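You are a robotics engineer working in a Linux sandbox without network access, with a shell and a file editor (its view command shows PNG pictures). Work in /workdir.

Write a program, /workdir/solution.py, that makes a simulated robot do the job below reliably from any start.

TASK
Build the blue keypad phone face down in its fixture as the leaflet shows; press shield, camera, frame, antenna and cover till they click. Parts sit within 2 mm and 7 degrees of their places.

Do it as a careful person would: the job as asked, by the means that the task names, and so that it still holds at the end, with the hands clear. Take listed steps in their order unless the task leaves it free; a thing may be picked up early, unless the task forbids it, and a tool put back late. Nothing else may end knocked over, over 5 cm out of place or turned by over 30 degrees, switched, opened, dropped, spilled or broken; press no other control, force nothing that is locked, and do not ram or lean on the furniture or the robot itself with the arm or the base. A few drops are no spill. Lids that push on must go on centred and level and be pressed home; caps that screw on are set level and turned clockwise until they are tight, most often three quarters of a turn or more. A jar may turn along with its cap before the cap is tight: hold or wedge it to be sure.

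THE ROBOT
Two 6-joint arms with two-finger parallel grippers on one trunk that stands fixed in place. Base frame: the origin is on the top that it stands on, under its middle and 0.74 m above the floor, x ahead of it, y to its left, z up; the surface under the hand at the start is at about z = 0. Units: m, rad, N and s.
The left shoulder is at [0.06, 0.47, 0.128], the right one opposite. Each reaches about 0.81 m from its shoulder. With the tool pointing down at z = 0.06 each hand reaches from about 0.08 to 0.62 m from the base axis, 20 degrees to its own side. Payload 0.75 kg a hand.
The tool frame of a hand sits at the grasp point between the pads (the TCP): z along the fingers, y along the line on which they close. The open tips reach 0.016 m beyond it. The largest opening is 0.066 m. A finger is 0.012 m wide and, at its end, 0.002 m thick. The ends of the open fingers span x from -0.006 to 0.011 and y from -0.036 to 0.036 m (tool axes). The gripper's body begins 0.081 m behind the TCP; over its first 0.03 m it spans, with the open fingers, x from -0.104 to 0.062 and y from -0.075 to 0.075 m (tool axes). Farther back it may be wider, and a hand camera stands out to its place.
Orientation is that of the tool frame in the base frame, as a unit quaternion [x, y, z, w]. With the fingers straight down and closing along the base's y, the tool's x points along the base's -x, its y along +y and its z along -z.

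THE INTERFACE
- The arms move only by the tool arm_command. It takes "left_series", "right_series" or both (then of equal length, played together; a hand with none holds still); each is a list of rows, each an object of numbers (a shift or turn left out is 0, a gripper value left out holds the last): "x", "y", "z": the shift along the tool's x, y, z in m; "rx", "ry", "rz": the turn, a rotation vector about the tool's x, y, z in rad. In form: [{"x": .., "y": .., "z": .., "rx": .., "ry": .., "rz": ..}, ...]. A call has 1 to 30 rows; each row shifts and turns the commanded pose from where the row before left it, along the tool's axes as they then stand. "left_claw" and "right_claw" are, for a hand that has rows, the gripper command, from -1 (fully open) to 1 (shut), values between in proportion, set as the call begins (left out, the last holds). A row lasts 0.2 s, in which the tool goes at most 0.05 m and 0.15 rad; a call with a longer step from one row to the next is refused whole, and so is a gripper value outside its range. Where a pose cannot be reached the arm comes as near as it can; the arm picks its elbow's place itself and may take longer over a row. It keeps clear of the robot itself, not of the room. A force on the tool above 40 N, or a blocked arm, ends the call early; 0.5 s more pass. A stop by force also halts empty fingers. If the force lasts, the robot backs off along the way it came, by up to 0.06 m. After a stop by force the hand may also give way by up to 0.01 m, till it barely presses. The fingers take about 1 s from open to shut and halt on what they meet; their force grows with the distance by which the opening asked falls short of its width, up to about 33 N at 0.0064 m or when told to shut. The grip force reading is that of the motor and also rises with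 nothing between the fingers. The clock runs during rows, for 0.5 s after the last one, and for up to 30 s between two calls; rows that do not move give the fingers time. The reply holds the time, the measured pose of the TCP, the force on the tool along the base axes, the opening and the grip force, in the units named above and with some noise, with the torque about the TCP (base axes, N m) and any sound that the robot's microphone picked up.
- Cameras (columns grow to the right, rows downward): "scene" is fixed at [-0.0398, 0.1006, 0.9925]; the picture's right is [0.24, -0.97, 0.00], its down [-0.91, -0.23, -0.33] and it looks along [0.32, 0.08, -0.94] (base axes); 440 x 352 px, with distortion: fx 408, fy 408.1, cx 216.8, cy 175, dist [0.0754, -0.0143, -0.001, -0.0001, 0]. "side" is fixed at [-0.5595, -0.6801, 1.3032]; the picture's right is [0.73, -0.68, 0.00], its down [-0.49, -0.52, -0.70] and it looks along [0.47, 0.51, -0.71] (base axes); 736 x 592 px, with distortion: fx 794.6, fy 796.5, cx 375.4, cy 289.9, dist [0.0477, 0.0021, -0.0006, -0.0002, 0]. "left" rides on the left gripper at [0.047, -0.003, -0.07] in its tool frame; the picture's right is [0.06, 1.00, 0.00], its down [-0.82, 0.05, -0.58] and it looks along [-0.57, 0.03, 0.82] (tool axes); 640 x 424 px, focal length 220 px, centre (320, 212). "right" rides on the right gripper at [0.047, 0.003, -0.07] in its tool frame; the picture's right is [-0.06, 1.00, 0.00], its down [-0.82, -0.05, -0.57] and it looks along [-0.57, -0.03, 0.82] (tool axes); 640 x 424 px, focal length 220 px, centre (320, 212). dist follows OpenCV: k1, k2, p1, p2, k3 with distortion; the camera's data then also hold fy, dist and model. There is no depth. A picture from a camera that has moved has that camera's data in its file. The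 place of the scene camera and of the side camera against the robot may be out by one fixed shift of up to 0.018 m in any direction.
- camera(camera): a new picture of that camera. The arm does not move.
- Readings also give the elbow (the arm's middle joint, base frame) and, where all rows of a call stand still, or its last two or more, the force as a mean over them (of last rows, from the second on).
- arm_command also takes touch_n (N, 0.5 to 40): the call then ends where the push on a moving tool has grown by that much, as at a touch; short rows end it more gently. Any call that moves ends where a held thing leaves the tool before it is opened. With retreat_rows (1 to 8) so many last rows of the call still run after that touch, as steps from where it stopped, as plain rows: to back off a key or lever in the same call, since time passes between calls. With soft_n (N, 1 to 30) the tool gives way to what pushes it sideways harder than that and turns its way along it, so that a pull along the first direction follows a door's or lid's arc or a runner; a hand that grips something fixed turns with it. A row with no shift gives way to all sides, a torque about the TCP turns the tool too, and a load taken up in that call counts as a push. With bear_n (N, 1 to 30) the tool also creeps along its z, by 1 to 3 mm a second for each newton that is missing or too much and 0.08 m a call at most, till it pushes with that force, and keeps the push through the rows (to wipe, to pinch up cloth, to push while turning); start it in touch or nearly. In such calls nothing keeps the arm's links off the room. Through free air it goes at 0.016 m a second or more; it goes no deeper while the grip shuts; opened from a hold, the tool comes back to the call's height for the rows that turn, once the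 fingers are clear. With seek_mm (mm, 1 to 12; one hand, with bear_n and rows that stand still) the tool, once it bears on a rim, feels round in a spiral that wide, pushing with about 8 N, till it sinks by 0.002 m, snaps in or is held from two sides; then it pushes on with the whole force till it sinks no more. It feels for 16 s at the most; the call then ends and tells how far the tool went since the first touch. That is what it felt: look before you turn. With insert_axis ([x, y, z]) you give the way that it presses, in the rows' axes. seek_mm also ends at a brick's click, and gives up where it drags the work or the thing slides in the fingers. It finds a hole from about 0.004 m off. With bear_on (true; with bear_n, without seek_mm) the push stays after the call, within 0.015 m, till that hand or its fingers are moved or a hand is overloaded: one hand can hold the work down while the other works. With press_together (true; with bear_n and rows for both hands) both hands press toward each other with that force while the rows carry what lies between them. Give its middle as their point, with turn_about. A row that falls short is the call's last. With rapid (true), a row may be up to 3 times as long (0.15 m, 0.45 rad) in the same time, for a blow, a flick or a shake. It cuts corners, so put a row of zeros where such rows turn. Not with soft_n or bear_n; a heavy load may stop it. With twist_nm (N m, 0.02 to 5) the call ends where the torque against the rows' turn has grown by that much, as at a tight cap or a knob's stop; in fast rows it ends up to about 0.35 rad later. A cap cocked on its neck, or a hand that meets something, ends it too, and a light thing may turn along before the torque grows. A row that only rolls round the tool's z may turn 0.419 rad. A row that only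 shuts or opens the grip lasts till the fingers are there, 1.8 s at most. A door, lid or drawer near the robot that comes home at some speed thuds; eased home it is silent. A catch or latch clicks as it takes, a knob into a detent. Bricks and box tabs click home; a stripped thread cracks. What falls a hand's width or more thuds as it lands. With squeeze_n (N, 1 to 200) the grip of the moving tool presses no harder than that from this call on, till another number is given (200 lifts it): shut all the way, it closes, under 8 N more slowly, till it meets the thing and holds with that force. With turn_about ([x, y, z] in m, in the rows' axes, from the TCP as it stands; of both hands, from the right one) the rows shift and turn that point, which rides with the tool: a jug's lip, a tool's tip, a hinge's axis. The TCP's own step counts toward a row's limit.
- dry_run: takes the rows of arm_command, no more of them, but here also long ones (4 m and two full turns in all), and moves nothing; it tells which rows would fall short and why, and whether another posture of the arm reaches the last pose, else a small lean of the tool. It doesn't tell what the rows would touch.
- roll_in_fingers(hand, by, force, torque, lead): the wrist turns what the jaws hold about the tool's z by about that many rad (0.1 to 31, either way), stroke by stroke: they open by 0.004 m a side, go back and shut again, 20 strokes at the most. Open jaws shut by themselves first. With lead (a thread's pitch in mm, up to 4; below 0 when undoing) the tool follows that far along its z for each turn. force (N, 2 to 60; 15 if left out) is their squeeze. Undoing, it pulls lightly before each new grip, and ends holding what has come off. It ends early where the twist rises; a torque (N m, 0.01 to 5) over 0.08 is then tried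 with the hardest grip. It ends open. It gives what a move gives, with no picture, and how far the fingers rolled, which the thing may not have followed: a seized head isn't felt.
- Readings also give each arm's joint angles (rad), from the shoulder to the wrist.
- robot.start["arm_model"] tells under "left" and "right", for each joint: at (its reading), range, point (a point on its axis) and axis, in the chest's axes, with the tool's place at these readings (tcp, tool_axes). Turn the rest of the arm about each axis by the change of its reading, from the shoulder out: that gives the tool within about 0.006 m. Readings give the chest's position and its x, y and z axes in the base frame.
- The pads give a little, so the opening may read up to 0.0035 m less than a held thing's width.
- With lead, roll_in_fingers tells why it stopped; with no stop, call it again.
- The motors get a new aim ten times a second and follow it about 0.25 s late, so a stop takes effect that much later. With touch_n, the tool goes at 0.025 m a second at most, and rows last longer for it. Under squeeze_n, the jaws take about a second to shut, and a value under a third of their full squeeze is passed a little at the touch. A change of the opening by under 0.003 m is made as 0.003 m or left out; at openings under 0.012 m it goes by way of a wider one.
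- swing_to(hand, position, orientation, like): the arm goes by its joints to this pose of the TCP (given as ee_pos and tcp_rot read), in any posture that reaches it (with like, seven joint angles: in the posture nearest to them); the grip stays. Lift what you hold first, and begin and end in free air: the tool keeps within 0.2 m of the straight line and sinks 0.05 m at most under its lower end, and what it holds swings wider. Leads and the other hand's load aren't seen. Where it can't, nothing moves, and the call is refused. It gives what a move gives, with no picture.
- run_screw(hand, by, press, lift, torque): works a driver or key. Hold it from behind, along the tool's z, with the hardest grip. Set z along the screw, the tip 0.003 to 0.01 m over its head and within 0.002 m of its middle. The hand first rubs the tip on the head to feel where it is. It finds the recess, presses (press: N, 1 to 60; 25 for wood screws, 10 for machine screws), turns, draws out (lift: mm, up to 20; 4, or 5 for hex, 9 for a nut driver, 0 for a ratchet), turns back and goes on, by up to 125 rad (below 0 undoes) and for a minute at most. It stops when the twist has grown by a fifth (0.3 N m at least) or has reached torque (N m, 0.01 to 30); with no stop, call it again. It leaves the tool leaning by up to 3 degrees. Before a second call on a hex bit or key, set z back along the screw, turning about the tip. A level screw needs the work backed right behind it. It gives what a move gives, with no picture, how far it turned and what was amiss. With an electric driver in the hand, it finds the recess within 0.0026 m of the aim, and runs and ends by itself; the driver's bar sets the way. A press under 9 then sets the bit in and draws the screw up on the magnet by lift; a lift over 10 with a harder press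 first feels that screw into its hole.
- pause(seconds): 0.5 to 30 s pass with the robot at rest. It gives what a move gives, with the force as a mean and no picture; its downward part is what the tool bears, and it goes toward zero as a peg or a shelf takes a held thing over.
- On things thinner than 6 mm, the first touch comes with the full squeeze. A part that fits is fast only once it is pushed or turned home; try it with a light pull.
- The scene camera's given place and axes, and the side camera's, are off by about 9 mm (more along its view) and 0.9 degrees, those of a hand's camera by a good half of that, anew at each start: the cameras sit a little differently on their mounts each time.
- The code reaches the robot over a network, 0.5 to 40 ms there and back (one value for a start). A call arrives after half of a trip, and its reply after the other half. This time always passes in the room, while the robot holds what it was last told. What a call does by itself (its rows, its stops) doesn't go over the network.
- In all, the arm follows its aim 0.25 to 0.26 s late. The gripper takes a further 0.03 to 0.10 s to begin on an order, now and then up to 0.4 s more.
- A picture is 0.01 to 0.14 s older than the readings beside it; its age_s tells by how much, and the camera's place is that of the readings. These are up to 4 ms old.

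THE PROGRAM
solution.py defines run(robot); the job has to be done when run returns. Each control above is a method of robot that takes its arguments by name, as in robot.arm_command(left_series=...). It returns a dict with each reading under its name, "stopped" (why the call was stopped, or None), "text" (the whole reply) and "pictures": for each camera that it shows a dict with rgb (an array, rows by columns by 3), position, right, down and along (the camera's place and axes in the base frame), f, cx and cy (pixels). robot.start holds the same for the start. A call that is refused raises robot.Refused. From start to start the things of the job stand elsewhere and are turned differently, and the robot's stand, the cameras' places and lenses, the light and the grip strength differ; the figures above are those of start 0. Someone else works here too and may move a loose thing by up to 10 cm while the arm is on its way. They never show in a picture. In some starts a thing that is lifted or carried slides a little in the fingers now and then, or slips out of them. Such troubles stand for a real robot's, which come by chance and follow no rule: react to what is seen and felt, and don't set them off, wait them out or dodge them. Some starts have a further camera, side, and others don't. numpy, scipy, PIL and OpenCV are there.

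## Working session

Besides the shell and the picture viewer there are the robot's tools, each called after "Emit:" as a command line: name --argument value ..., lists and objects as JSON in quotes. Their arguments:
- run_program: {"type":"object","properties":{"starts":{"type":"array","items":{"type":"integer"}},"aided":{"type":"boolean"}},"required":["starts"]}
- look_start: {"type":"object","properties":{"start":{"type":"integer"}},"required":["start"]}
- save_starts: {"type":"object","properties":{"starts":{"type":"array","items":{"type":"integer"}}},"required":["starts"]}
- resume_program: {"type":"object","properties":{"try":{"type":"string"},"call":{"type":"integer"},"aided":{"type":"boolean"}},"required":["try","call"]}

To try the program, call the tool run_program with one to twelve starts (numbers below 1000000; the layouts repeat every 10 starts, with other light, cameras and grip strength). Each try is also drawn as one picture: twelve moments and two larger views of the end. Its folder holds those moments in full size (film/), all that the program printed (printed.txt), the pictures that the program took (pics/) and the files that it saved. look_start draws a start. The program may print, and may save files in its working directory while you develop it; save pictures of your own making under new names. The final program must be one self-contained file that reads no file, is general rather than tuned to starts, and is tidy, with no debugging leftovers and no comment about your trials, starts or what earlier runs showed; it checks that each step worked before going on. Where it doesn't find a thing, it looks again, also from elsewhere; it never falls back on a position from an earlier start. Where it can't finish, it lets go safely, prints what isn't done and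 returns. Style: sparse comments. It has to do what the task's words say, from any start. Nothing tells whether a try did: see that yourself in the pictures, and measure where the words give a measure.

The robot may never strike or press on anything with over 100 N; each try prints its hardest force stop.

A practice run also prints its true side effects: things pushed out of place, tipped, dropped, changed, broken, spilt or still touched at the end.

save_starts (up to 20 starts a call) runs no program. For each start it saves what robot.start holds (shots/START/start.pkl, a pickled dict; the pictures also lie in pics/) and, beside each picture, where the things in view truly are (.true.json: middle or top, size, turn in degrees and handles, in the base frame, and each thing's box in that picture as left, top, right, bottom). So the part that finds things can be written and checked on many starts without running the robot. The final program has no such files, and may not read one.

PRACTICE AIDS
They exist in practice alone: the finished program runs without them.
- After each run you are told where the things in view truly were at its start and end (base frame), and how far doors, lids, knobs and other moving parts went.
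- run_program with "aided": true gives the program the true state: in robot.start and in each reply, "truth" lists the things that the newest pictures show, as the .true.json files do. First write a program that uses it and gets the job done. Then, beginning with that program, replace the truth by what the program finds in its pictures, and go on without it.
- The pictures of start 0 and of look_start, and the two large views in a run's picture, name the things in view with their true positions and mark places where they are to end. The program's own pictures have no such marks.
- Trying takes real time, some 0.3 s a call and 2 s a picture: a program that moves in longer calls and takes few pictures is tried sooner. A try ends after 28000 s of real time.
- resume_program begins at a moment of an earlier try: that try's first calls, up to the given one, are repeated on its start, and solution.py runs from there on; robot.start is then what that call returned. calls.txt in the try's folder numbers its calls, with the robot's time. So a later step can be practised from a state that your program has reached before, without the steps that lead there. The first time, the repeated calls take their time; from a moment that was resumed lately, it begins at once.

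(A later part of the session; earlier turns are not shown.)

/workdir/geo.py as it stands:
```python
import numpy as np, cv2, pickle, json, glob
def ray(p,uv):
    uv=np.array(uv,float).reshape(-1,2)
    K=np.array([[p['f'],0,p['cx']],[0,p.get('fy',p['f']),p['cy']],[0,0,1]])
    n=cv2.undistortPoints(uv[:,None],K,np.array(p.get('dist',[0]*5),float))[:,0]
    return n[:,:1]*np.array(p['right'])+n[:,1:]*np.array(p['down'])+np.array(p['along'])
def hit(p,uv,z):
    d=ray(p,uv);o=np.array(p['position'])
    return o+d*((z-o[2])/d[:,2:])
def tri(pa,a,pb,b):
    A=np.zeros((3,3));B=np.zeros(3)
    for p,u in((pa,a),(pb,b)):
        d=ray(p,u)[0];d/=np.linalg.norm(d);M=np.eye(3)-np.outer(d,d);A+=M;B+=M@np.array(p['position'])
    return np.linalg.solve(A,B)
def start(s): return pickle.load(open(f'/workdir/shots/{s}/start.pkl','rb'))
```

```bash
cd /workdir; ls -R runs | head -60; cat runs/002_start0/printed.txt | head -60; cat runs/002_start0/calls.txt | head -50
```

```text
runs:
002_start0

runs/002_start0:
calls.txt
film
film.png
log.pkl
pics
printed.txt
solution.py

runs/002_start0/film:
00_0s.png
01_0s.png
02_5s.png
03_5s.png
04_11s.png
05_11s.png
06_17s.png
07_17s.png
08_22s.png
09_22s.png
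10_25s.png
11_25s.png

runs/002_start0/pics:
000_left.json
000_left.png
000_right.json
000_right.png
000_scene.json
000_scene.png
000_side.json
000_side.png
015_right.json
015_right.png
018_right.json
018_right.png
020_right.json
020_right.png
022_right.json
022_right.png
024_right.json
024_right.png
026_right.json
026_right.png
030_left.json
030_left.png
032_left.json
032_left.png
034_left.json
034_left.png
037_left.json
037_left.png
039_left.json
039_left.png
041_left.json
041_left.png
/workdir/runs/002_start0 ['Refused', 'start']
right 0.8 [0.2867 0.0057 0.2069] [-0.1 -1.1  2.4] [0. 0. 0.] None [-3.5, -9.3, -4.1] []
right 1.5 [0.2867 0.0057 0.2069] [-0.1 -1.   2.5] [0. 0. 0.] None [-4.1, -9.6, -3.7] []
right 2.2 [0.2867 0.0057 0.2069] [-0.1 -1.   2.5] [0. 0. 0.] None [-3.5, -8.3, -4.0] []
time: 2.2
left_ee_pos: [0.3698, 0.4586, 0.261]
left_tcp_rot: [0.001, 1.0, 0.0, -0.01]
left_force: [0.7, -1.0, -0.1]
left_mean force: [0.21, -0.16, 0.77]
left_ft_torque: [0.03, 0.05, 0.05]
left_gripper_width: 0.0661
left_gripper_force: 0.0
left_joint angles: [0.037, -0.147, 0.0, 1.627, 0.0, 1.681, 0.035]
left_elbow: [0.0749, 0.469, 0.434]
right_ee_pos: [0.2866, 0.0047, 0.2094]
right_tcp_rot: [-0.005, 1.0, -0.01, -0.005]
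right_force: [-3.5, -8.3, -4.0]
right_mean force: [-4.12, -8.09, -3.33]
right_ft_torque: [0.07, -0.03, 0.01]
right_gripper_width: 0.0661
right_gripper_force: 0.2
right_joint angles: [1.126, 0.759, 0.0, 0.457, 0.0, 1.95, 1.115]
right_elbow: [0.1671, -0.245, 0.3051]
right joints allow a turn about the tool's z of: [1.92, -4.014]
chest position: [0.0, -0.0, 0.1282]
chest axes: [[1.0, 0.0, 0.0], [0.0, 1.0, 0.0], [0.0, 0.0, 1.0]]
right 2.9 [0.2887 0.0057 0.2069] [-1.9 -0.5  3. ] [0. 0. 0.] None [-4.3, -9.5, -3.5] []
right 3.7 [0.2907 0.0057 0.2069] [-3.2  0.6  2.7] [-0.11 -0.    0.  ] None [-4.3, -8.3, -2.2] []
right 4.4 [0.2927 0.0057 0.2069] [-4.6  0.3  3. ] [-0.11 -0.    0.  ] None [-4.8, -7.8, -2.9] []
right 5.1 [0.2907 0.0057 0.2069] [-1.7  1.3  2.6] [ 0.12 -0.11  0.  ] None [1.6, 3.1, 1.9] []
right 5.8 [0.2887 0.0057 0.2069] [ 0.2  1.5 -3. ] [-0.46  0.11  0.  ] None [2.9, 6.9, 3.3] []
right 6.8 [0.2867 0.0057 0.2069] [ 2.2  1.7 -8. ] [-0.92  0.34  0.  ] None [5.5, 9.1, 2.3] []
right 7.5 [0.2847 0.0057 0.2069] [ 3.9  1.3 -7.8] [-0.8   0.34  0.  ] None [6.3, 11.0, 2.5] []
right 8.2 [0.2827 0.0057 0.2069] [ 5.4  0.9 -8.2] [-0.8   0.34  0.  ] None [5.5, 9.8, 3.5] []
right 8.9 [0.2807 0.0057 0.2069] [ 5.2 -0.4 -8.1] [-0.8   0.34  0.  ] None [6.4, 11.3, 3.3] []
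right 10.0 [0.5393 0.03   0.1295] [-159.4  -17.    48.7] [-0.66 25.29  0.13] None [-1.7, -3.7, 0.4] []
right 10.8 [0.5843 0.03   0.2075] [-203.9  -16.7  -28.7] [-0.55 25.07  0.17] None [-1.8, -2.1, 0.6] []
right 11.5 [0.6293 0.03   0.2854] [-248.8  -16.3 -106. ] [-0.48 24.94  0.32] None [-1.7, -1.1, 0.3] []
right 12.3 [0.6233 0.13   0.2854] [-242.8 -116.5 -106.2] [-0.55 24.94  0.17] None [-1.3, -1.0, 0.0] []
right 13.5 [0.5783 0.13   0.2075] [-267.6 -115.9  -93. ] [-1.8  25.41  0.21] None [4.0, 9.7, 1.1] []
right 14.7 [0.5333 0.13   0.1295] [-294.  -119.8  -64.9] [-1.65 25.05  0.14] None [2.5, 8.0, -0.5] []
taken
right 17.0 [ 0.28 -0.1   0.2 ] [-241.2 -117.9   42.7] [ 0.   23.79  0.23] None [1.5, 3.4, 1.1] []
left 19.0 [0.6113 0.33   0.2854] [-2.3  2.3 -3.1] [0.58 0.85 0.09] None [-5.6, 2.0, -2.6] []
left 20.1 [0.5663 0.33   0.2075] [ 2.5  2.4 -7.6] [0.82 0.99 0.42] None [5.6, -1.8, 0.9] []
left 21.2 [0.5213 0.33   0.1295] [ 2.7  2.9 -4.4] [0.71 0.85 0.38] None [5.4, -1.2, -0.7] []
left 22.4 [0.5273 0.23   0.1295] [-1.3  2.1 -3.5] [ 0.66  0.27 -0.13] None [-3.5, 2.9, 0.0] []
left 23.5 [0.5723 0.23   0.2075] [-4.3 -0.7 -3.4] [ 0.51  0.38 -0.06] None [-4.9, 1.8, -1.0] []
left 24.8 [0.6173 0.23   0.2854] [-2.3 -1.2 -3.3] [0.47 0.38 0.05] None [-7.8, 3.7, -4.4] []
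1 0.8 s arm_command
2 1.5 s arm_command
3 2.2 s arm_command
4 2.9 s arm_command
5 3.7 s arm_command
6 4.4 s arm_command
7 5.1 s arm_command
8 5.8 s arm_command
9 6.8 s arm_command
10 7.5 s arm_command
11 8.2 s arm_command
12 8.9 s arm_command
13 10.0 s arm_command
14 10.1 s camera
15 10.8 s arm_command
16 10.8 s camera
17 11.5 s arm_command
18 11.5 s camera
19 12.3 s arm_command
20 12.3 s camera
21 13.5 s arm_command
22 13.6 s camera
23 14.7 s arm_command
24 14.7 s camera
25 17.0 s arm_command
26 19.0 s arm_command
27 19.0 s camera
28 20.1 s arm_command
29 20.1 s camera
30 21.2 s arm_command
31 21.3 s camera
32 22.4 s arm_command
33 22.4 s camera
34 23.5 s arm_command
35 23.5 s camera
36 24.8 s arm_command
37 24.8 s camera
```

View /workdir/runs/002_start0/film.png

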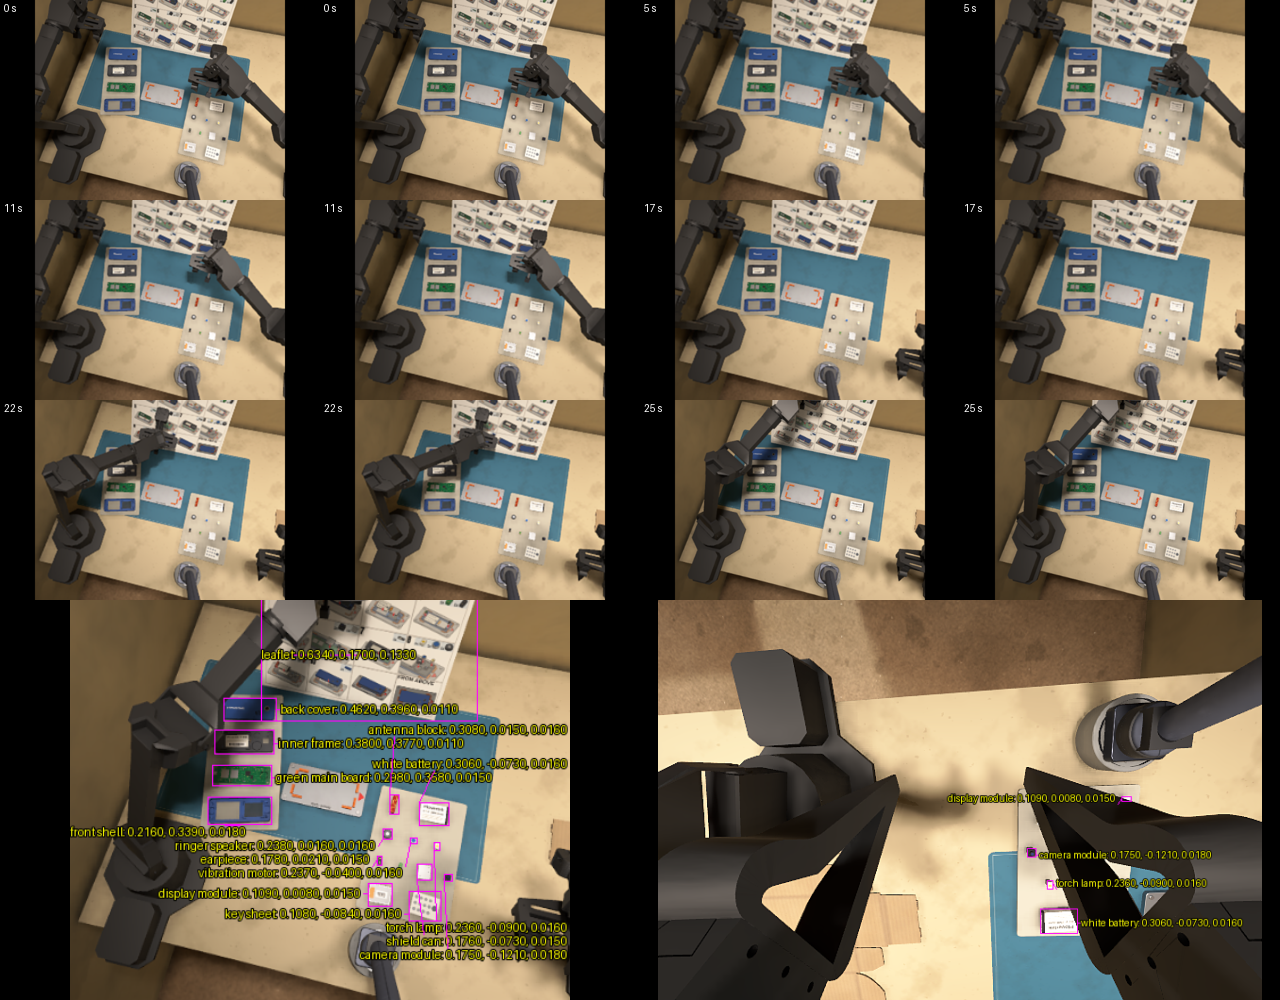

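```bash
cd /workdir; python3 -c "
import pickle,cv2,numpy as np
L=pickle.load(open('runs/002_start0/log.pkl','rb'))
print(L[0][1].keys())
print(L[-1][1]['truth'])
ims=[r['pictures'][h]['rgb'][::-1,::-1,::-1] for h,r in L if h=='left']
cv2.imwrite('v/a.png',np.vstack([np.hstack(ims[0:3]),np.hstack(ims[3:6])]))
"
```

```text
dict_keys(['stopped', 'text', 'taken', 'truth', 'pictures'])
[{'name': 'front shell', 'centre': [0.216, 0.339, 0.018], 'size': [0.134, 0.056, 0.01], 'yaw': -75.0, 'tilt': 0, 'foot_top_z': [0.013, 0.023]}, {'name': 'green main board', 'centre': [0.298, 0.358, 0.015], 'size': [0.126, 0.044, 0.004], 'yaw': -79.0, 'tilt': 0, 'foot_top_z': [0.013, 0.017]}, {'name': 'display module', 'centre': [0.109, 0.008, 0.015], 'size': [0.044, 0.036, 0.004], 'yaw': -88.0, 'tilt': 0, 'foot_top_z': [0.013, 0.017]}, {'name': 'key sheet', 'centre': [0.108, -0.084, 0.016], 'size': [0.055, 0.045, 0.005], 'yaw': -94.0, 'tilt': 0, 'foot_top_z': [0.013, 0.018]}, {'name': 'earpiece', 'centre': [0.178, 0.021, 0.015], 'size': [0.008, 0.016, 0.004], 'yaw': -91.0, 'tilt': 0, 'foot_top_z': [0.013, 0.017]}, {'name': 'microphone', 'centre': [0.177, -0.023, 0.015], 'size': [0.007, 0.012, 0.004], 'yaw': -91.0, 'tilt': 0, 'foot_top_z': [0.013, 0.017]}, {'name': 'ringer speaker', 'centre': [0.238, 0.016, 0.016], 'size': [0.02, 0.02, 0.006], 'yaw': -91.0, 'tilt': 0, 'foot_top_z': [0.013, 0.019]}, {'name': 'vibration motor', 'centre': [0.237, -0.04, 0.016], 'size': [0.012, 0.012, 0.005], 'yaw': -91.0, 'tilt': 0, 'foot_top_z': [0.013, 0.018]}, {'name': 'torch lamp', 'centre': [0.236, -0.09, 0.016], 'size': [0.008, 0.012, 0.006], 'yaw': -91.0, 'tilt': 0, 'foot_top_z': [0.013, 0.019]}, {'name': 'white battery', 'centre': [0.306, -0.073, 0.016], 'size': [0.06, 0.04, 0.007], 'yaw': -88.0, 'tilt':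 0, 'foot_top_z': [0.013, 0.02]}, {'name': 'shield can', 'centre': [0.176, -0.073, 0.015], 'size': [0.026, 0.03, 0.003], 'yaw': -87.0, 'tilt': 0, 'foot_top_z': [0.013, 0.016]}, {'name': 'camera module', 'centre': [0.175, -0.121, 0.018], 'size': [0.012, 0.012, 0.011], 'yaw': -91.0, 'tilt': 0, 'foot_top_z': [0.013, 0.024]}, {'name': 'inner frame', 'centre': [0.38, 0.377, 0.011], 'size': [0.134, 0.056, 0.01], 'yaw': -76.0, 'tilt': 0, 'foot_top_z': [0.006, 0.016]}, {'name': 'antenna block', 'centre': [0.308, 0.015, 0.016], 'size': [0.011, 0.042, 0.006], 'yaw': -94.0, 'tilt': 0, 'foot_top_z': [0.013, 0.019]}, {'name': 'back cover', 'centre': [0.462, 0.396, 0.011], 'size': [0.134, 0.056, 0.01], 'yaw': -78.0, 'tilt': 0, 'foot_top_z': [0.006, 0.016]}, {'name': 'leaflet', 'centre': [0.634, 0.17, 0.133], 'size': [0.42, 0.193, 0.265], 'yaw': -90.0, 'tilt': 0, 'foot_top_z': [0.0, 0.265]}]
```

View /workdir/v/a.png

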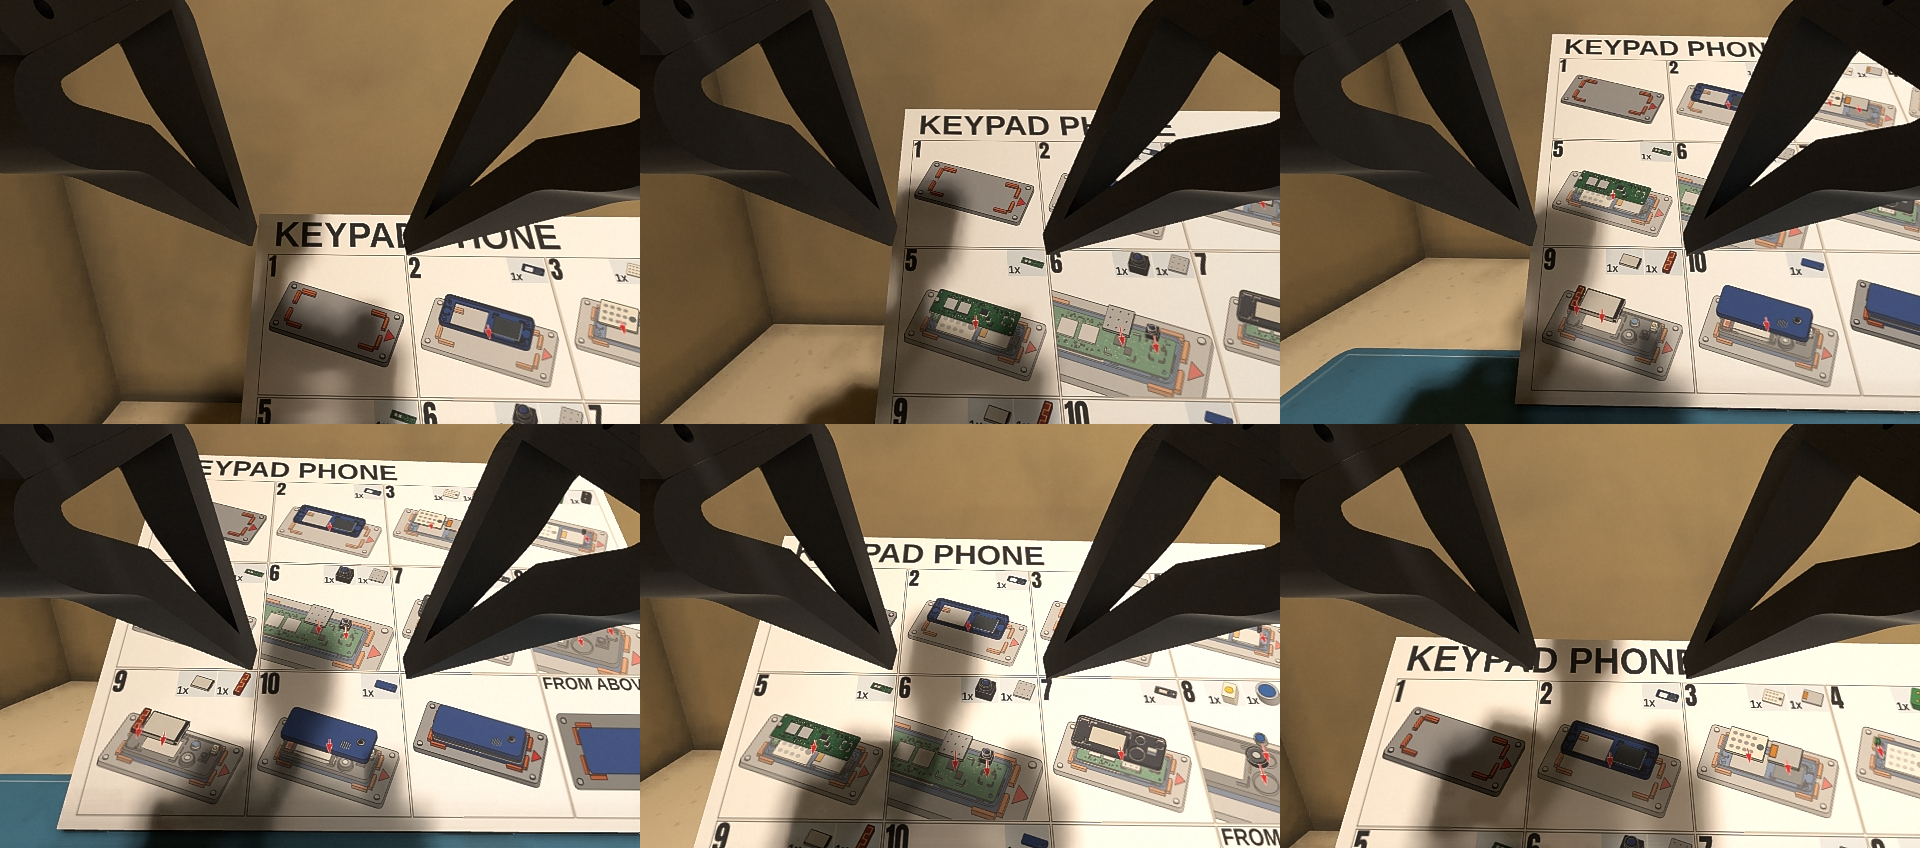

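```bash
cd /workdir; cat > kin.py <<'E'
import numpy as np
from scipy.spatial.transform import Rotation as Rot
SH={'left':np.array([.06,.47,.1282]),'right':np.array([.06,-.47,.1282])}
L3=.1997
def rx(a): c,s=np.cos(a),np.sin(a);return np.array([[1,0,0],[0,c,-s],[0,s,c]])
def ry(a): c,s=np.cos(a),np.sin(a);return np.array([[c,0,s],[0,1,0],[-s,0,c]])
def rz(a): c,s=np.cos(a),np.sin(a);return np.array([[c,-s,0],[s,c,0],[0,0,1]])
def fk(h,q):
    s=-1 if h=='left' else 1
    R=rz(s*q[0])@ry(q[1]);p=SH[h]+R@[.06,0,.3]
    R=R@ry(q[2]);p=p+R@[0,0,.3]
    R=R@rz(s*q[3])@ry(q[4])@rz(s*q[5]);p=p+R@[0,0,L3]
    T=np.eye(4);T[:3,:3]=R;T[:3,3]=p;return T
def ik(h,T):
    s=-1 if h=='left' else 1
    w=T[:3,3]-L3*T[:3,2]-SH[h];a=np.arctan2(w[1],w[0]);r=np.hypot(w[0],w[1]);d=np.hypot(r,w[2])
    l1=np.hypot(.3,.06);off=np.arctan2(.06,.3)
    c=(d*d-l1*l1-.09)/(.6*l1)
    if c>1: return None
    b=np.arccos(c);u=np.arctan2(r,w[2])-np.arctan2(.3*np.sin(b),l1+.3*np.cos(b))
    q1,q2=u-off,b+off
    M=(rz(a)@ry(q1+q2)).T@T[:3,:3]
    return np.array([s*a,q1,q2,s*np.arctan2(M[1,2],M[0,2]),np.arccos(M[2,2]),s*np.arctan2(M[2,1],-M[2,0])])
def pose(r,h):
    T=np.eye(4);T[:3,:3]=Rot.from_quat(r[h+'_tcp_rot']).as_matrix();T[:3,3]=r[h+'_ee_pos'];return T
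def joints(r,h): return np.delete(r[h+'_joint angles'],2)
def tool(p,yaw=0,pitch=0,roll=0):
    T=np.eye(4);T[:3,3]=p
    T[:3,:3]=rz(np.radians(yaw))@ry(-np.radians(pitch))@rx(np.radians(roll))@np.diag([-1,1,-1]);return T
def rows(A,B,lin=.04,ang=.12,n=1):
    rv=Rot.from_matrix(A[:3,:3].T@B[:3,:3]).as_rotvec();d=B[:3,3]-A[:3,3]
    n=int(max(n,np.ceil(np.linalg.norm(d)/lin),np.ceil(np.linalg.norm(rv)/ang)))
    out=[];R=A[:3,:3]
    for i in range(n):
        s=R.T@d/n
        out.append(dict(x=s[0],y=s[1],z=s[2],rx=rv[0]/n,ry=rv[1]/n,rz=rv[2]/n))
        R=R@Rot.from_rotvec(rv/n).as_matrix()
    return out
def diff(A,B):
    return np.r_[(A[:3,3]-B[:3,3])*1000,np.degrees(Rot.from_matrix(A[:3,:3]@B[:3,:3].T).as_rotvec())]
E
python3 -c "
from kin import *
from geo import *
np.set_printoptions(precision=3,suppress=True,linewidth=200)
for s in range(6):
  d=start(s)
  for h in('left','right'):
    m=d['arm_model'][h];q=np.delete(m['at'],2);T=np.eye(4);T[:3,:3]=np.array(m['tool_axes']).T;T[:3,3]=np.array(m['tcp'])+[0,0,.1282]
    print(h,diff(fk(h,q),T),diff(fk(h,joints(d,h)),pose(d,h)),ik(h,pose(d,h))-joints(d,h))
    p=d['pictures'][h];C=np.eye(4);C[:3,:3]=np.array([p['right'],p['down'],p['along']]).T;C[:3,3]=p['position']
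    X=np.linalg.inv(pose(d,h))@C
    print('    cam',X[:3,3]*1000,X[:3,:3].T.ravel())
"

```

```text
left [ 0.367  0.014  0.078 -0.002  0.054 -0.044] [0.003 0.026 0.296 0.042 0.018 0.011] [-0.    -0.     0.001  0.001 -0.001 -0.   ]
    cam [ 46.604  -2.251 -69.987] [ 0.06   0.998  0.001 -0.816  0.05  -0.576 -0.575  0.034  0.817]
right [ 0.019  0.298 -0.243  0.003  0.043  0.049] [-0.128  0.506 -0.291 -0.067  0.133  0.096] [-0.    -0.008  0.014 -0.002 -0.008  0.001]
    cam [ 46.867   2.179 -69.087] [-0.06   0.998  0.002 -0.817 -0.048 -0.575 -0.573 -0.036  0.819]
left [ 0.243 -0.25   0.035  0.004  0.054 -0.044] [ 0.227 -0.437  0.087  0.08   0.056 -0.115] [-0.001 -0.002  0.003  0.001 -0.002  0.001]
    cam [ 47.113  -4.232 -69.791] [ 0.059  0.998 -0.002 -0.817  0.047 -0.575 -0.574  0.036  0.818]
right [ 0.04   0.282 -0.249  0.008  0.044  0.05 ] [ 0.499 -0.091 -0.393  0.007  0.114  0.107] [ 0.002 -0.008  0.014 -0.002 -0.007  0.003]
    cam [ 47.629   3.243 -69.463] [-0.06   0.998 -0.002 -0.817 -0.05  -0.575 -0.574 -0.033  0.818]
left [ 0.375 -0.164  0.113 -0.005  0.048 -0.055] [ 0.274  0.139  0.289  0.035  0.074 -0.085] [ 0.    -0.002  0.003  0.    -0.003  0.002]
    cam [ 47.427  -1.477 -70.06 ] [ 0.058  0.998 -0.001 -0.817  0.047 -0.575 -0.574  0.034  0.818]
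right [ 0.082  0.286 -0.263 -0.008  0.048  0.052] [-0.06   0.114 -0.354  0.01   0.066 -0.031] [ 0.    -0.    -0.001 -0.001  0.001 -0.001]
    cam [ 46.61    2.046 -69.003] [-0.061  0.998 -0.002 -0.816 -0.051 -0.576 -0.575 -0.034  0.817]
left [ 0.388 -0.113  0.075 -0.001  0.05  -0.043] [ 0.532  0.038  0.413  0.001 -0.013 -0.025] [ 0.001 -0.002  0.003  0.    -0.001  0.001]
    cam [ 48.067  -2.037 -69.965] [ 0.059  0.998  0.002 -0.816  0.05  -0.576 -0.575  0.032  0.817]
right [ 0.065  0.285 -0.214  0.     0.05   0.045] [-0.45   0.589  0.48   0.055  0.03   0.089] [-0.001 -0.003  0.006 -0.001 -0.003  0.   ]
    cam [ 46.404   2.825 -69.522] [-0.06   0.998  0.001 -0.816 -0.048 -0.576 -0.575 -0.036  0.817]
left [ 0.175 -0.298  0.03   0.006  0.046 -0.041] [ 0.388 -0.246 -0.029  0.033  0.046  0.   ] [ 0.001 -0.002  0.002 -0.    -0.001  0.   ]
    cam [ 48.234  -1.708 -69.956] [ 0.061  0.998 -0.    -0.816  0.049 -0.577 -0.575  0.035  0.817]
right [ 0.086  0.339 -0.275 -0.001  0.046  0.046] [ 0.54   0.114 -0.254 -0.105  0.066 -0.03 ] [ 0.001 -0.004  0.007 -0.    -0.005  0.   ]
    cam [ 46.209   2.873 -69.418] [-0.061  0.998  0.001 -0.816 -0.049 -0.576 -0.575 -0.036  0.817]
left [ 0.375 -0.258 -0.04   0.002  0.039 -0.051] [ 0.735  0.057 -0.117  0.059  0.017 -0.   ] [ 0.001 -0.003  0.003  0.001 -0.001  0.001]
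    cam [ 46.561  -2.629 -69.996] [ 0.059  0.998 -0.001 -0.817  0.048 -0.574 -0.573  0.035  0.819]
right [ 0.084  0.298 -0.338 -0.004  0.052  0.047] [-0.377  0.383 -0.251 -0.003  0.044  0.097] [-0.001 -0.002  0.003 -0.001 -0.001  0.001]
    cam [ 47.108   2.039 -69.196] [-0.061  0.998 -0.001 -0.817 -0.05  -0.575 -0.574 -0.034  0.818]
```

```bash
cd /workdir; cat > dev.py <<'E'
import pickle
np.set_printoptions(precision=2,suppress=True,linewidth=200)
class Dev:
    def __init__(s,robot):
        s.robot=robot;s.cmd={h:pose(robot.start,h) for h in('left','right')};s.log=[];s.r=robot.start
        s.truth={t['name']:t for t in robot.start.get('truth',[])}
    def go(s,h,T,lin=.04,n=1,quiet=False,**k):
        q=ik(h,T)
        if q is None or q[2]<.3: print('unreachable',h,T[:3,3]);return None
        R=rows(s.cmd[h],T,lin=lin,n=n)
        for i in range(0,len(R),30): r=s.robot.arm_command(**{h+'_series':R[i:i+30]},**k)
        s.cmd[h]=T;s.r=r
        if not quiet: print(h,r['time'],T[:3,3]*1000,diff(pose(r,h),T),(joints(r,h)-q)*1000,r['stopped'],r[h+'_force'])
        return r
    def shot(s,h,tag):
        r=s.robot.camera(camera=h);s.log.append(dict(tag=tag,hand=h,pic=r['pictures'][h],r={k:v for k,v in s.r.items() if k!='pictures'},truth=r.get('truth'),cmd=dict(s.cmd)))
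    def save(s): pickle.dump(s.log,open('log.pkl','wb'))
E
cat > e1.py <<'E'
def run(robot):
    d=Dev(robot)
    def view(h,tag,c,yaw,pitch,z,back=0.):
        T=tool([0,0,z],yaw,pitch);o=T[:3,:3]@[.047,0,-.07]
        T[:2,3]=np.array(c[:2])-o[:2]-back*np.array([np.cos(np.radians(yaw)),np.sin(np.radians(yaw))])
        if d.go(h,T) is None: return
        d.go(h,T,n=2,quiet=True);d.shot(h,tag)
    for n in ['antenna block','white battery','torch lamp','vibration motor','ringer speaker','earpiece','microphone','shield can','camera module','key sheet','display module']:
        view('right',n,d.truth[n]['centre'],0,0,.052)
    for n in ['display module','microphone','vibration motor','antenna block']:
        view('right',n,d.truth[n]['centre'],90,0,.052,.05)
    for n in ['white battery','vibration motor','shield can']:
        view('right',n,d.truth[n]['centre'],90,30,.052,.11)
    d.go('right',tool([.25,-.2,.2],0))
    for n in ['back cover','inner frame','green main board','front shell']:
        c=np.array(d.truth[n]['centre'])
        for dy in(.04,0,-.04): view('left',n,c+[0,dy,0],0,0,.052)
    for n in ['front shell','green main board','inner frame','back cover']:
        c=np.array(d.truth[n]['centre'])
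        for b in(0,.05,.1): view('left',n,c,-75,0,.052,b)
    for b in(0.1,.05,0,-.05): view('left','fixture',[.29,.17],-90,0,.052,b)
    view('left','fixture',[.29,.17],0,0,.052)
    d.go('left',tool([.4,.2,.15],0,20))
    up=np.array([.47,0,.883]);nrm=np.array([-.883,0,.47])
    for y,s in[(.22,.07),(.11,.07),(.01,.07),(.01,.16),(.11,.16),(.22,.16),(.11,.25),(.01,.25)]:
        c=np.array([.54,y+.02,0])+up*s+nrm*.125
        T=tool([0,0,0],-15,50);T[:3,3]=c-T[:3,:3]@np.array([.047,0,-.07])
        if d.go('left',T) is not None: d.shot('left','leaflet')
    d.save()
E
cat kin.py dev.py e1.py > solution.py
```

```text
(no output)
```

Emit:
run_program --starts '[0]' --aided true

```text
start 0: the program ran to its end; ended at 112 s after 157 calls; force stops 0; side effects: none; picture: runs/003_start0/film.png
truly, at the start (base frame, m): front shell middle [0.216, 0.339, 0.018], turned -75.0 degrees; green main board middle [0.298, 0.358, 0.015], turned -79.0 degrees; display module middle [0.109, 0.008, 0.015], turned -88.0 degrees; key sheet middle [0.108, -0.084, 0.016], turned -94.0 degrees; earpiece middle [0.178, 0.021, 0.015], turned -91.0 degrees; microphone middle [0.177, -0.023, 0.015], turned -91.0 degrees; ringer speaker middle [0.238, 0.016, 0.016], turned -91.0 degrees; vibration motor middle [0.237, -0.04, 0.016], turned -91.0 degrees; torch lamp middle [0.236, -0.09, 0.016], turned -91.0 degrees; white battery middle [0.306, -0.073, 0.016], turned -88.0 degrees; shield can middle [0.176, -0.073, 0.015], turned -87.0 degrees; camera module middle [0.175, -0.121, 0.018], turned -91.0 degrees; inner frame middle [0.38, 0.377, 0.011], turned -76.0 degrees; antenna block middle [0.308, 0.015, 0.016], turned -94.0 degrees; back cover middle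 [0.462, 0.396, 0.011], turned -78.0 degrees; parts board middle [0.211, -0.045, 0.007], turned -91.0 degrees
truly, at the end (base frame, m): front shell middle [0.216, 0.339, 0.018], turned -75.0 degrees; green main board middle [0.298, 0.358, 0.015], turned -79.0 degrees; display module middle [0.109, 0.008, 0.015], turned -88.0 degrees; key sheet middle [0.108, -0.084, 0.016], turned -94.0 degrees; earpiece middle [0.178, 0.021, 0.015], turned -91.0 degrees; microphone middle [0.177, -0.023, 0.015], turned -91.0 degrees; ringer speaker middle [0.238, 0.016, 0.016], turned -91.0 degrees; vibration motor middle [0.237, -0.04, 0.016], turned -91.0 degrees; torch lamp middle [0.236, -0.09, 0.016], turned -91.0 degrees; white battery middle [0.306, -0.073, 0.016], turned -88.0 degrees; shield can middle [0.176, -0.073, 0.015], turned -87.0 degrees; camera module middle [0.175, -0.121, 0.018], turned -91.0 degrees; inner frame middle [0.38, 0.377, 0.011], turned -76.0 degrees; antenna block middle [0.308, 0.015, 0.016], turned -94.0 degrees; back cover middle [0.462, 0.396, 0.011], turned -78.0 degrees; leaflet middle [0.634, 0.17, 0.133], turned -90.0 degrees
1] None [-3.6, 1.6, -0.7]
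left 80.3 [379.22 379.9   52.  ] [ 1.78 -0.6  -2.4   0.53  0.32  0.21] [  3.9   14.47 -11.54  -9.     3.47  12.9 ] None [4.0, -1.4, -1.1]
left 82.2 [366.28 428.19  52.  ] [ 1.02 -1.09 -1.5   0.23  0.11  0.27] [ 5.34  9.05 -7.94 -7.    2.3  14.34] None [4.1, -1.5, -0.6]
left 84.4 [474.16 350.6   52.  ] [-3.06  2.7   0.8   0.3   0.2   0.11] [-2.68 -9.45 10.96 -5.    1.89  0.32] None [-4.8, 0.8, 0.6]
left 86.3 [461.22 398.9   52.  ] [ 2.98 -0.8  -4.9   0.47  0.8   0.37] [  2.61  25.65 -22.79  -5.     9.54  11.6 ] None [6.0, -0.6, -1.0]
left 88.2 [448.28 447.19  52.  ] [ 2.62 -1.59 -4.4   0.24  0.68  0.27] [  6.33  22.23 -18.29  -5.     6.46  13.33] None [5.2, -1.1, -0.3]
left 91.0 [290. 223.  52.] [ 1.4   4.8  -1.4   0.49 -0.32 -0.16] [ -6.02  -1.98   7.71 -12.    -2.33  -4.23] None [-2.6, 2.6, -0.7]
left 92.9 [290. 173.  52.] [ 1.2   4.6  -2.5   0.57 -0.41 -0.16] [ -3.85   0.72   9.87 -14.    -5.18  -1.06] None [-2.0, 3.5, -0.6]
left 94.8 [290. 123.  52.] [ 3.2   6.   -2.8   0.73 -0.41 -0.16] [ -8.46   0.33   9.84 -14.    -2.76  -4.66] None [-2.2, 4.6, -1.2]
left 96.6 [290.  73.  52.] [ 1.7   6.4  -2.8   0.89 -0.41 -0.16] [ -3.7   -3.7   15.56 -16.    -2.45  -1.91] None [-2.7, 4.2, 0.7]
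left 100.9 [337. 170.  52.] [ 1.4  -0.1  -6.5   1.26  0.23 -0.69] [  3.76  25.22 -14.01 -14.     8.19  -1.24] None [2.9, -3.3, -1.0]
left 103.2 [400. 200. 150.] [ -2.5    0.2  -11.5    1.55   1.23  -0.19] [ 6.74 23.91  2.91 -3.97  8.12  3.11] None [0.4, 0.6, -2.6]
left 104.8 [543.5  218.3  111.57] [ 1.9  -0.5   5.03  0.17 -0.36  0.4 ] [  3.56  -1.73 -14.3   13.65  17.42 -14.24] None [1.5, -1.3, 2.4]
left 106.0 [543.5  108.3  111.57] [ 1.9   3.6  -3.97  0.78  0.02  0.02] [-5.68  7.24 -0.53 -5.26  1.59 -6.63] None [-4.3, 4.3, 0.4]
left 107.2 [543.5    8.3  111.57] [-0.1   1.8  -5.87  0.99 -0.    0.11] [  2.13  10.34   0.68 -10.11   8.52   0.89] None [-5.1, 6.7, -0.2]
left 108.4 [585.8    8.3  191.04] [ 1.1  -2.2  -3.54  0.9  -0.25 -0.04] [  4.58  37.19 -59.91  -5.62  28.88 -17.4 ] None [-7.5, 8.0, -1.4]
left 109.5 [585.8  108.3  191.04] [  3.    -1.6  -15.54   1.26   0.89   0.32] [  3.32  35.33 -19.54  -8.08  14.44   2.28] None [6.3, -4.9, -0.4]
left 110.7 [585.8  218.3  191.04] [ 1.8  -2.1  -9.34  0.99  0.77  0.32] [  6.7   25.37 -14.73 -19.64  16.7   15.78] None [4.3, -3.5, -0.1]
left 112.0 [628.1  108.3  270.51] [-0.   -0.   -1.81  0.68  0.04  0.22] [  2.15   8.91 -11.83  -8.16  11.93  -3.55] None [-6.9, 6.0, -3.1]
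unreachable left [0.63 0.01 0.27]
```

```bash
cd /workdir; cat runs/003_start0/printed.txt | head -40; cat > mont.py <<'E'
import numpy as np,cv2
def mont(ims,n,name,s=1):
    ims=[cv2.resize(np.ascontiguousarray(i),None,fx=s,fy=s,interpolation=cv2.INTER_CUBIC) if s!=1 else i for i in ims]
    H=max(i.shape[0] for i in ims);W=max(i.shape[1] for i in ims)
    out=np.zeros((H*((len(ims)+n-1)//n),W*n,3),np.uint8)
    for k,i in enumerate(ims):
        if i.ndim==2:i=i[...,None]
        out[k//n*H:k//n*H+i.shape[0],k%n*W:k%n*W+i.shape[1]]=i
    cv2.imwrite('/workdir/v/'+name+'.png',out[:,:,::-1])
E
python3 -c "
import pickle
from mont import *
L=pickle.load(open('runs/003_start0/log.pkl','rb'))
print([(i,l['tag']) for i,l in enumerate(L)])
mont([l['pic']['rgb'] for l in L[:9]],3,'a')
mont([l['pic']['rgb'] for l in L[9:18]],3,'b')
mont([l['pic']['rgb'][::-1,::-1] for l in L if l['tag']=='leaflet'],3,'c')
"
```

```text
right 1.6 [355.  15.  52.] [ 0.    1.3   8.5   0.69 -0.34 -0.34] [ 0.67 -9.87 -9.83  2.    7.11  3.67] None [1.0, 0.6, 1.3]
right 3.6 [353. -73.  52.] [-0.1   0.9  -5.6  -0.46  0.46 -0.34] [  0.    18.13 -11.64   3.     3.92   2.  ] None [3.5, 6.2, -0.6]
right 5.5 [283. -90.  52.] [ 1.5   0.1  -2.9  -0.34  0.34  0.11] [-5.11 11.31 -9.28  3.    5.37 -9.11] None [3.2, 5.2, 0.0]
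right 7.4 [284. -40.  52.] [ 0.   -4.7   3.5   0.23  0.    0.  ] [ -4.55 -18.3   18.84   3.    -4.13  -8.55] None [-2.6, -4.6, -0.6]
right 9.2 [285.  16.  52.] [ 0.2  -2.4   3.    0.11  0.    0.11] [-3.21 -9.69  8.36  2.    1.74 -4.21] None [-3.5, -7.6, -0.2]
right 11.1 [225.  21.  52.] [ 0.3   1.   -6.1  -0.8   0.11  0.46] [  1.4   20.81 -17.35  -2.     8.95  -5.6 ] None [2.3, 7.8, -0.3]
right 13.0 [224. -23.  52.] [-1.4   1.5  -3.7  -0.57  0.   -0.23] [  3.85  14.97 -13.67  -2.     9.11   9.85] None [1.9, 6.2, -1.0]
right 14.8 [223. -73.  52.] [-1.1   2.5  -3.3  -0.34  0.   -0.23] [  5.8   15.03 -12.85  -2.     5.22   8.8 ] None [1.3, 6.1, -1.5]
right 16.7 [ 222. -121.   52.] [-0.4   3.5  -1.7  -0.23 -0.11 -0.11] [  4.79  13.04 -17.02  -2.     5.39   8.79] None [1.3, 4.8, -0.1]
right 18.6 [155. -84.  52.] [ 1.   -4.7   5.    0.23 -0.34  0.11] [ -3.48 -21.01  13.52  -3.     2.89  -4.48] None [-0.3, -4.7, 0.2]
right 20.6 [156.   8.  52.] [ 1.6  -3.6   3.    0.11 -0.34  0.  ] [ -2.6  -15.21  15.24  -5.    -2.61  -0.6 ] None [-0.3, -6.6, 0.1]
right 24.9 [109.   5.  52.] [ 3.5  -1.   -6.1  -0.65 -0.49 -0.65] [ -4.    14.52  -2.07 -10.    -0.05   9.79] None [1.4, 6.3, -1.3]
right 26.7 [177. -26.  52.] [ 0.9  -1.3  -3.6  -0.73 -0.24 -0.32] [-1.14  9.24 -2.67 -7.    4.84  6.66] None [0.4, 6.5, -0.8]
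right 28.6 [237. -43.  52.] [-0.3  -4.   -2.1  -0.41  0.08 -0.16] [-1.84 -2.25 12.22 -2.   -1.57  1.96] None [-2.4, -2.5, -1.4]
right 30.7 [308.  12.  52.] [-1.9  -1.9   0.7   0.    0.   -0.08] [ 2.4  -9.57 14.46  0.   -4.48  2.2 ] None [-3.9, -7.1, -0.3]
right 33.2 [ 306.  -107.3   52. ] [-1.6   2.6  -3.2  -0.24  0.51  0.3 ] [ 5.49 13.76 -9.8   0.    6.1   2.67] None [3.1, 4.6, -1.6]
right 35.1 [237.  -74.3  52. ] [ 1.2  -0.8  -3.   -0.    0.11  0.2 ] [ -6.65   8.43  -1.67  16.04   0.95 -26.32] None [3.5, 3.9, -1.5]
right 37.0 [ 176.  -107.3   52. ] [ 3.4  -0.3  -0.4   0.08 -0.12  0.14] [-10.19   4.35  -3.23  12.6    2.   -25.15] None [1.8, 3.4, -1.6]
right 41.2 [ 250. -200.  200.] [-2.8  -1.5   0.4   0.46 -0.34  0.92] [  4.41 -13.22  11.97   0.    -5.35 -13.59] None [-2.5, -4.0, -1.6]
left 43.2 [509. 436.  52.] [-3.5   3.4   0.    0.    0.69  0.  ] [-7.58 -1.71  3.37  0.   10.74 -7.58] None [-4.4, 1.1, -0.3]
left 44.8 [509. 396.  52.] [-1.7  -0.5  -1.2   0.    0.34 -0.34] [ 0.66  0.8   1.39  2.    3.21 -4.34] None [-4.7, -0.4, -1.0]
left 46.5 [509. 356.  52.] [-2.9   0.5  -1.1   0.11  0.34 -0.34] [ 1.36 -3.39  8.5   0.    0.3  -4.64] None [-6.0, 1.1, -0.4]
left 48.6 [427. 417.  52.] [ 2.2  -1.6  -2.8   0.23  0.57  0.34] [  4.58  19.31 -17.05  -2.    10.15   8.58] None [4.5, -1.2, -1.1]
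left 50.2 [427. 377.  52.] [-2.1   1.8   0.6   0.11  0.11 -0.11] [-2.18 -4.59  4.14  0.    3.86 -5.18] None [-3.9, 1.0, -0.5]
left 51.9 [427. 337.  52.] [-2.6   1.8   0.3   0.23  0.11 -0.11] [-0.68 -5.73  6.7  -2.    2.44 -1.68] None [-3.8, 1.5, 0.2]
left 54.0 [345. 398.  52.] [ 3.9  -2.4   0.5   0.23  0.23  0.23] [  7.55  15.25 -22.9   -3.    12.06  12.55] None [3.1, -0.4, 0.1]
left 55.6 [345. 358.  52.] [-0.6   3.1   0.9   0.11  0.    0.  ] [-7.44 -5.55  2.43 -3.    3.53 -6.44] None [-2.1, 0.9, -0.5]
left 57.3 [345. 318.  52.] [-2.    3.7   0.8   0.23  0.    0.  ] [-4.96 -9.79  8.57 -5.    3.63 -2.96] None [-3.7, 2.2, 0.2]
left 59.4 [263. 379.  52.] [ 3.   -0.5  -0.1   0.34 -0.11  0.23] [  0.58  10.74 -11.49  -7.     1.16   6.58] None [2.3, -1.7, -0.4]
left 61.0 [263. 339.  52.] [-0.9   4.2  -0.5   0.34  0.    0.  ] [-8.08 -5.83  6.4  -7.    2.83 -4.08] None [-1.9, 2.1, 0.4]
left 62.7 [263. 299.  52.] [ 0.4   4.9  -2.    0.46 -0.11  0.  ] [ -9.04   0.98   8.29 -10.    -3.87  -4.04] None [-1.8, 2.4, 0.0]
left 66.4 [228.16 293.6   52.  ] [ 4.34  1.6  -0.2   0.55 -0.42  0.53] [ -8.29  10.34  -8.64 -14.     4.71  10.71] None [3.6, -3.1, -0.5]
left 68.3 [215.22 341.9   52.  ] [ 4.68 -3.3   2.4   0.32 -0.53  0.21] [  8.04  12.43 -21.63 -14.     6.6   20.03] None [2.8, -2.3, -1.2]
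left 70.1 [202.28 390.19  52.  ] [ 5.12 -2.69  2.6   0.27 -0.78  0.21] [ 13.83   9.74 -18.37 -14.     0.03  24.83] None [1.7, -2.9, 0.1]
left 72.4 [310.16 312.6   52.  ] [ 0.24  4.2   0.4   0.62 -0.33  0.11] [ -4.6   -5.47   3.86 -14.     4.02   3.4 ] None [-2.1, 2.0, -1.2]
left 74.3 [297.22 360.9   52.  ] [ 2.68 -2.9  -0.2   0.66 -0.08  0.21] [ 13.93  14.32 -15.4  -14.     4.49  24.93] None [3.6, -2.5, -0.4]
left 76.1 [284.28 409.19  52.  ] [ 3.62 -2.59  1.    0.36 -0.28  0.21] [ 13.25  10.4  -16.67 -10.     4.68  21.25] None [3.9, -1.7, -1.6]
left 78.4 [392.16 331.6   52.  ] [-3.36  3.5  -0.2   0.41 -0.03  0.21] [-1.78 -8.89 13.5  -9.   -2.19  5.21] None [-3.6, 1.6, -0.7]
left 80.3 [379.22 379.9   52.  ] [ 1.78 -0.6  -2.4   0.53  0.32  0.21] [  3.9   14.47 -11.54  -9.     3.47  12.9 ] None [4.0, -1.4, -1.1]
left 82.2 [366.28 428.19  52.  ] [ 1.02 -1.09 -1.5   0.23  0.11  0.27] [ 5.34  9.05 -7.94 -7.    2.3  14.34] None [4.1, -1.5, -0.6]
[(0, 'antenna block'), (1, 'white battery'), (2, 'torch lamp'), (3, 'vibration motor'), (4, 'ringer speaker'), (5, 'earpiece'), (6, 'microphone'), (7, 'shield can'), (8, 'camera module'), (9, 'key sheet'), (10, 'display module'), (11, 'display module'), (12, 'microphone'), (13, 'vibration motor'), (14, 'antenna block'), (15, 'white battery'), (16, 'vibration motor'), (17, 'shield can'), (18, 'back cover'), (19, 'back cover'), (20, 'back cover'), (21, 'inner frame'), (22, 'inner frame'), (23, 'inner frame'), (24, 'green main board'), (25, 'green main board'), (26, 'green main board'), (27, 'front shell'), (28, 'front shell'), (29, 'front shell'), (30, 'front shell'), (31, 'front shell'), (32, 'front shell'), (33, 'green main board'), (34, 'green main board'), (35, 'green main board'), (36, 'inner frame'), (37, 'inner frame'), (38, 'inner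 frame'), (39, 'back cover'), (40, 'back cover'), (41, 'back cover'), (42, 'fixture'), (43, 'fixture'), (44, 'fixture'), (45, 'fixture'), (46, 'fixture'), (47, 'leaflet'), (48, 'leaflet'), (49, 'leaflet'), (50, 'leaflet'), (51, 'leaflet'), (52, 'leaflet'), (53, 'leaflet')]
```

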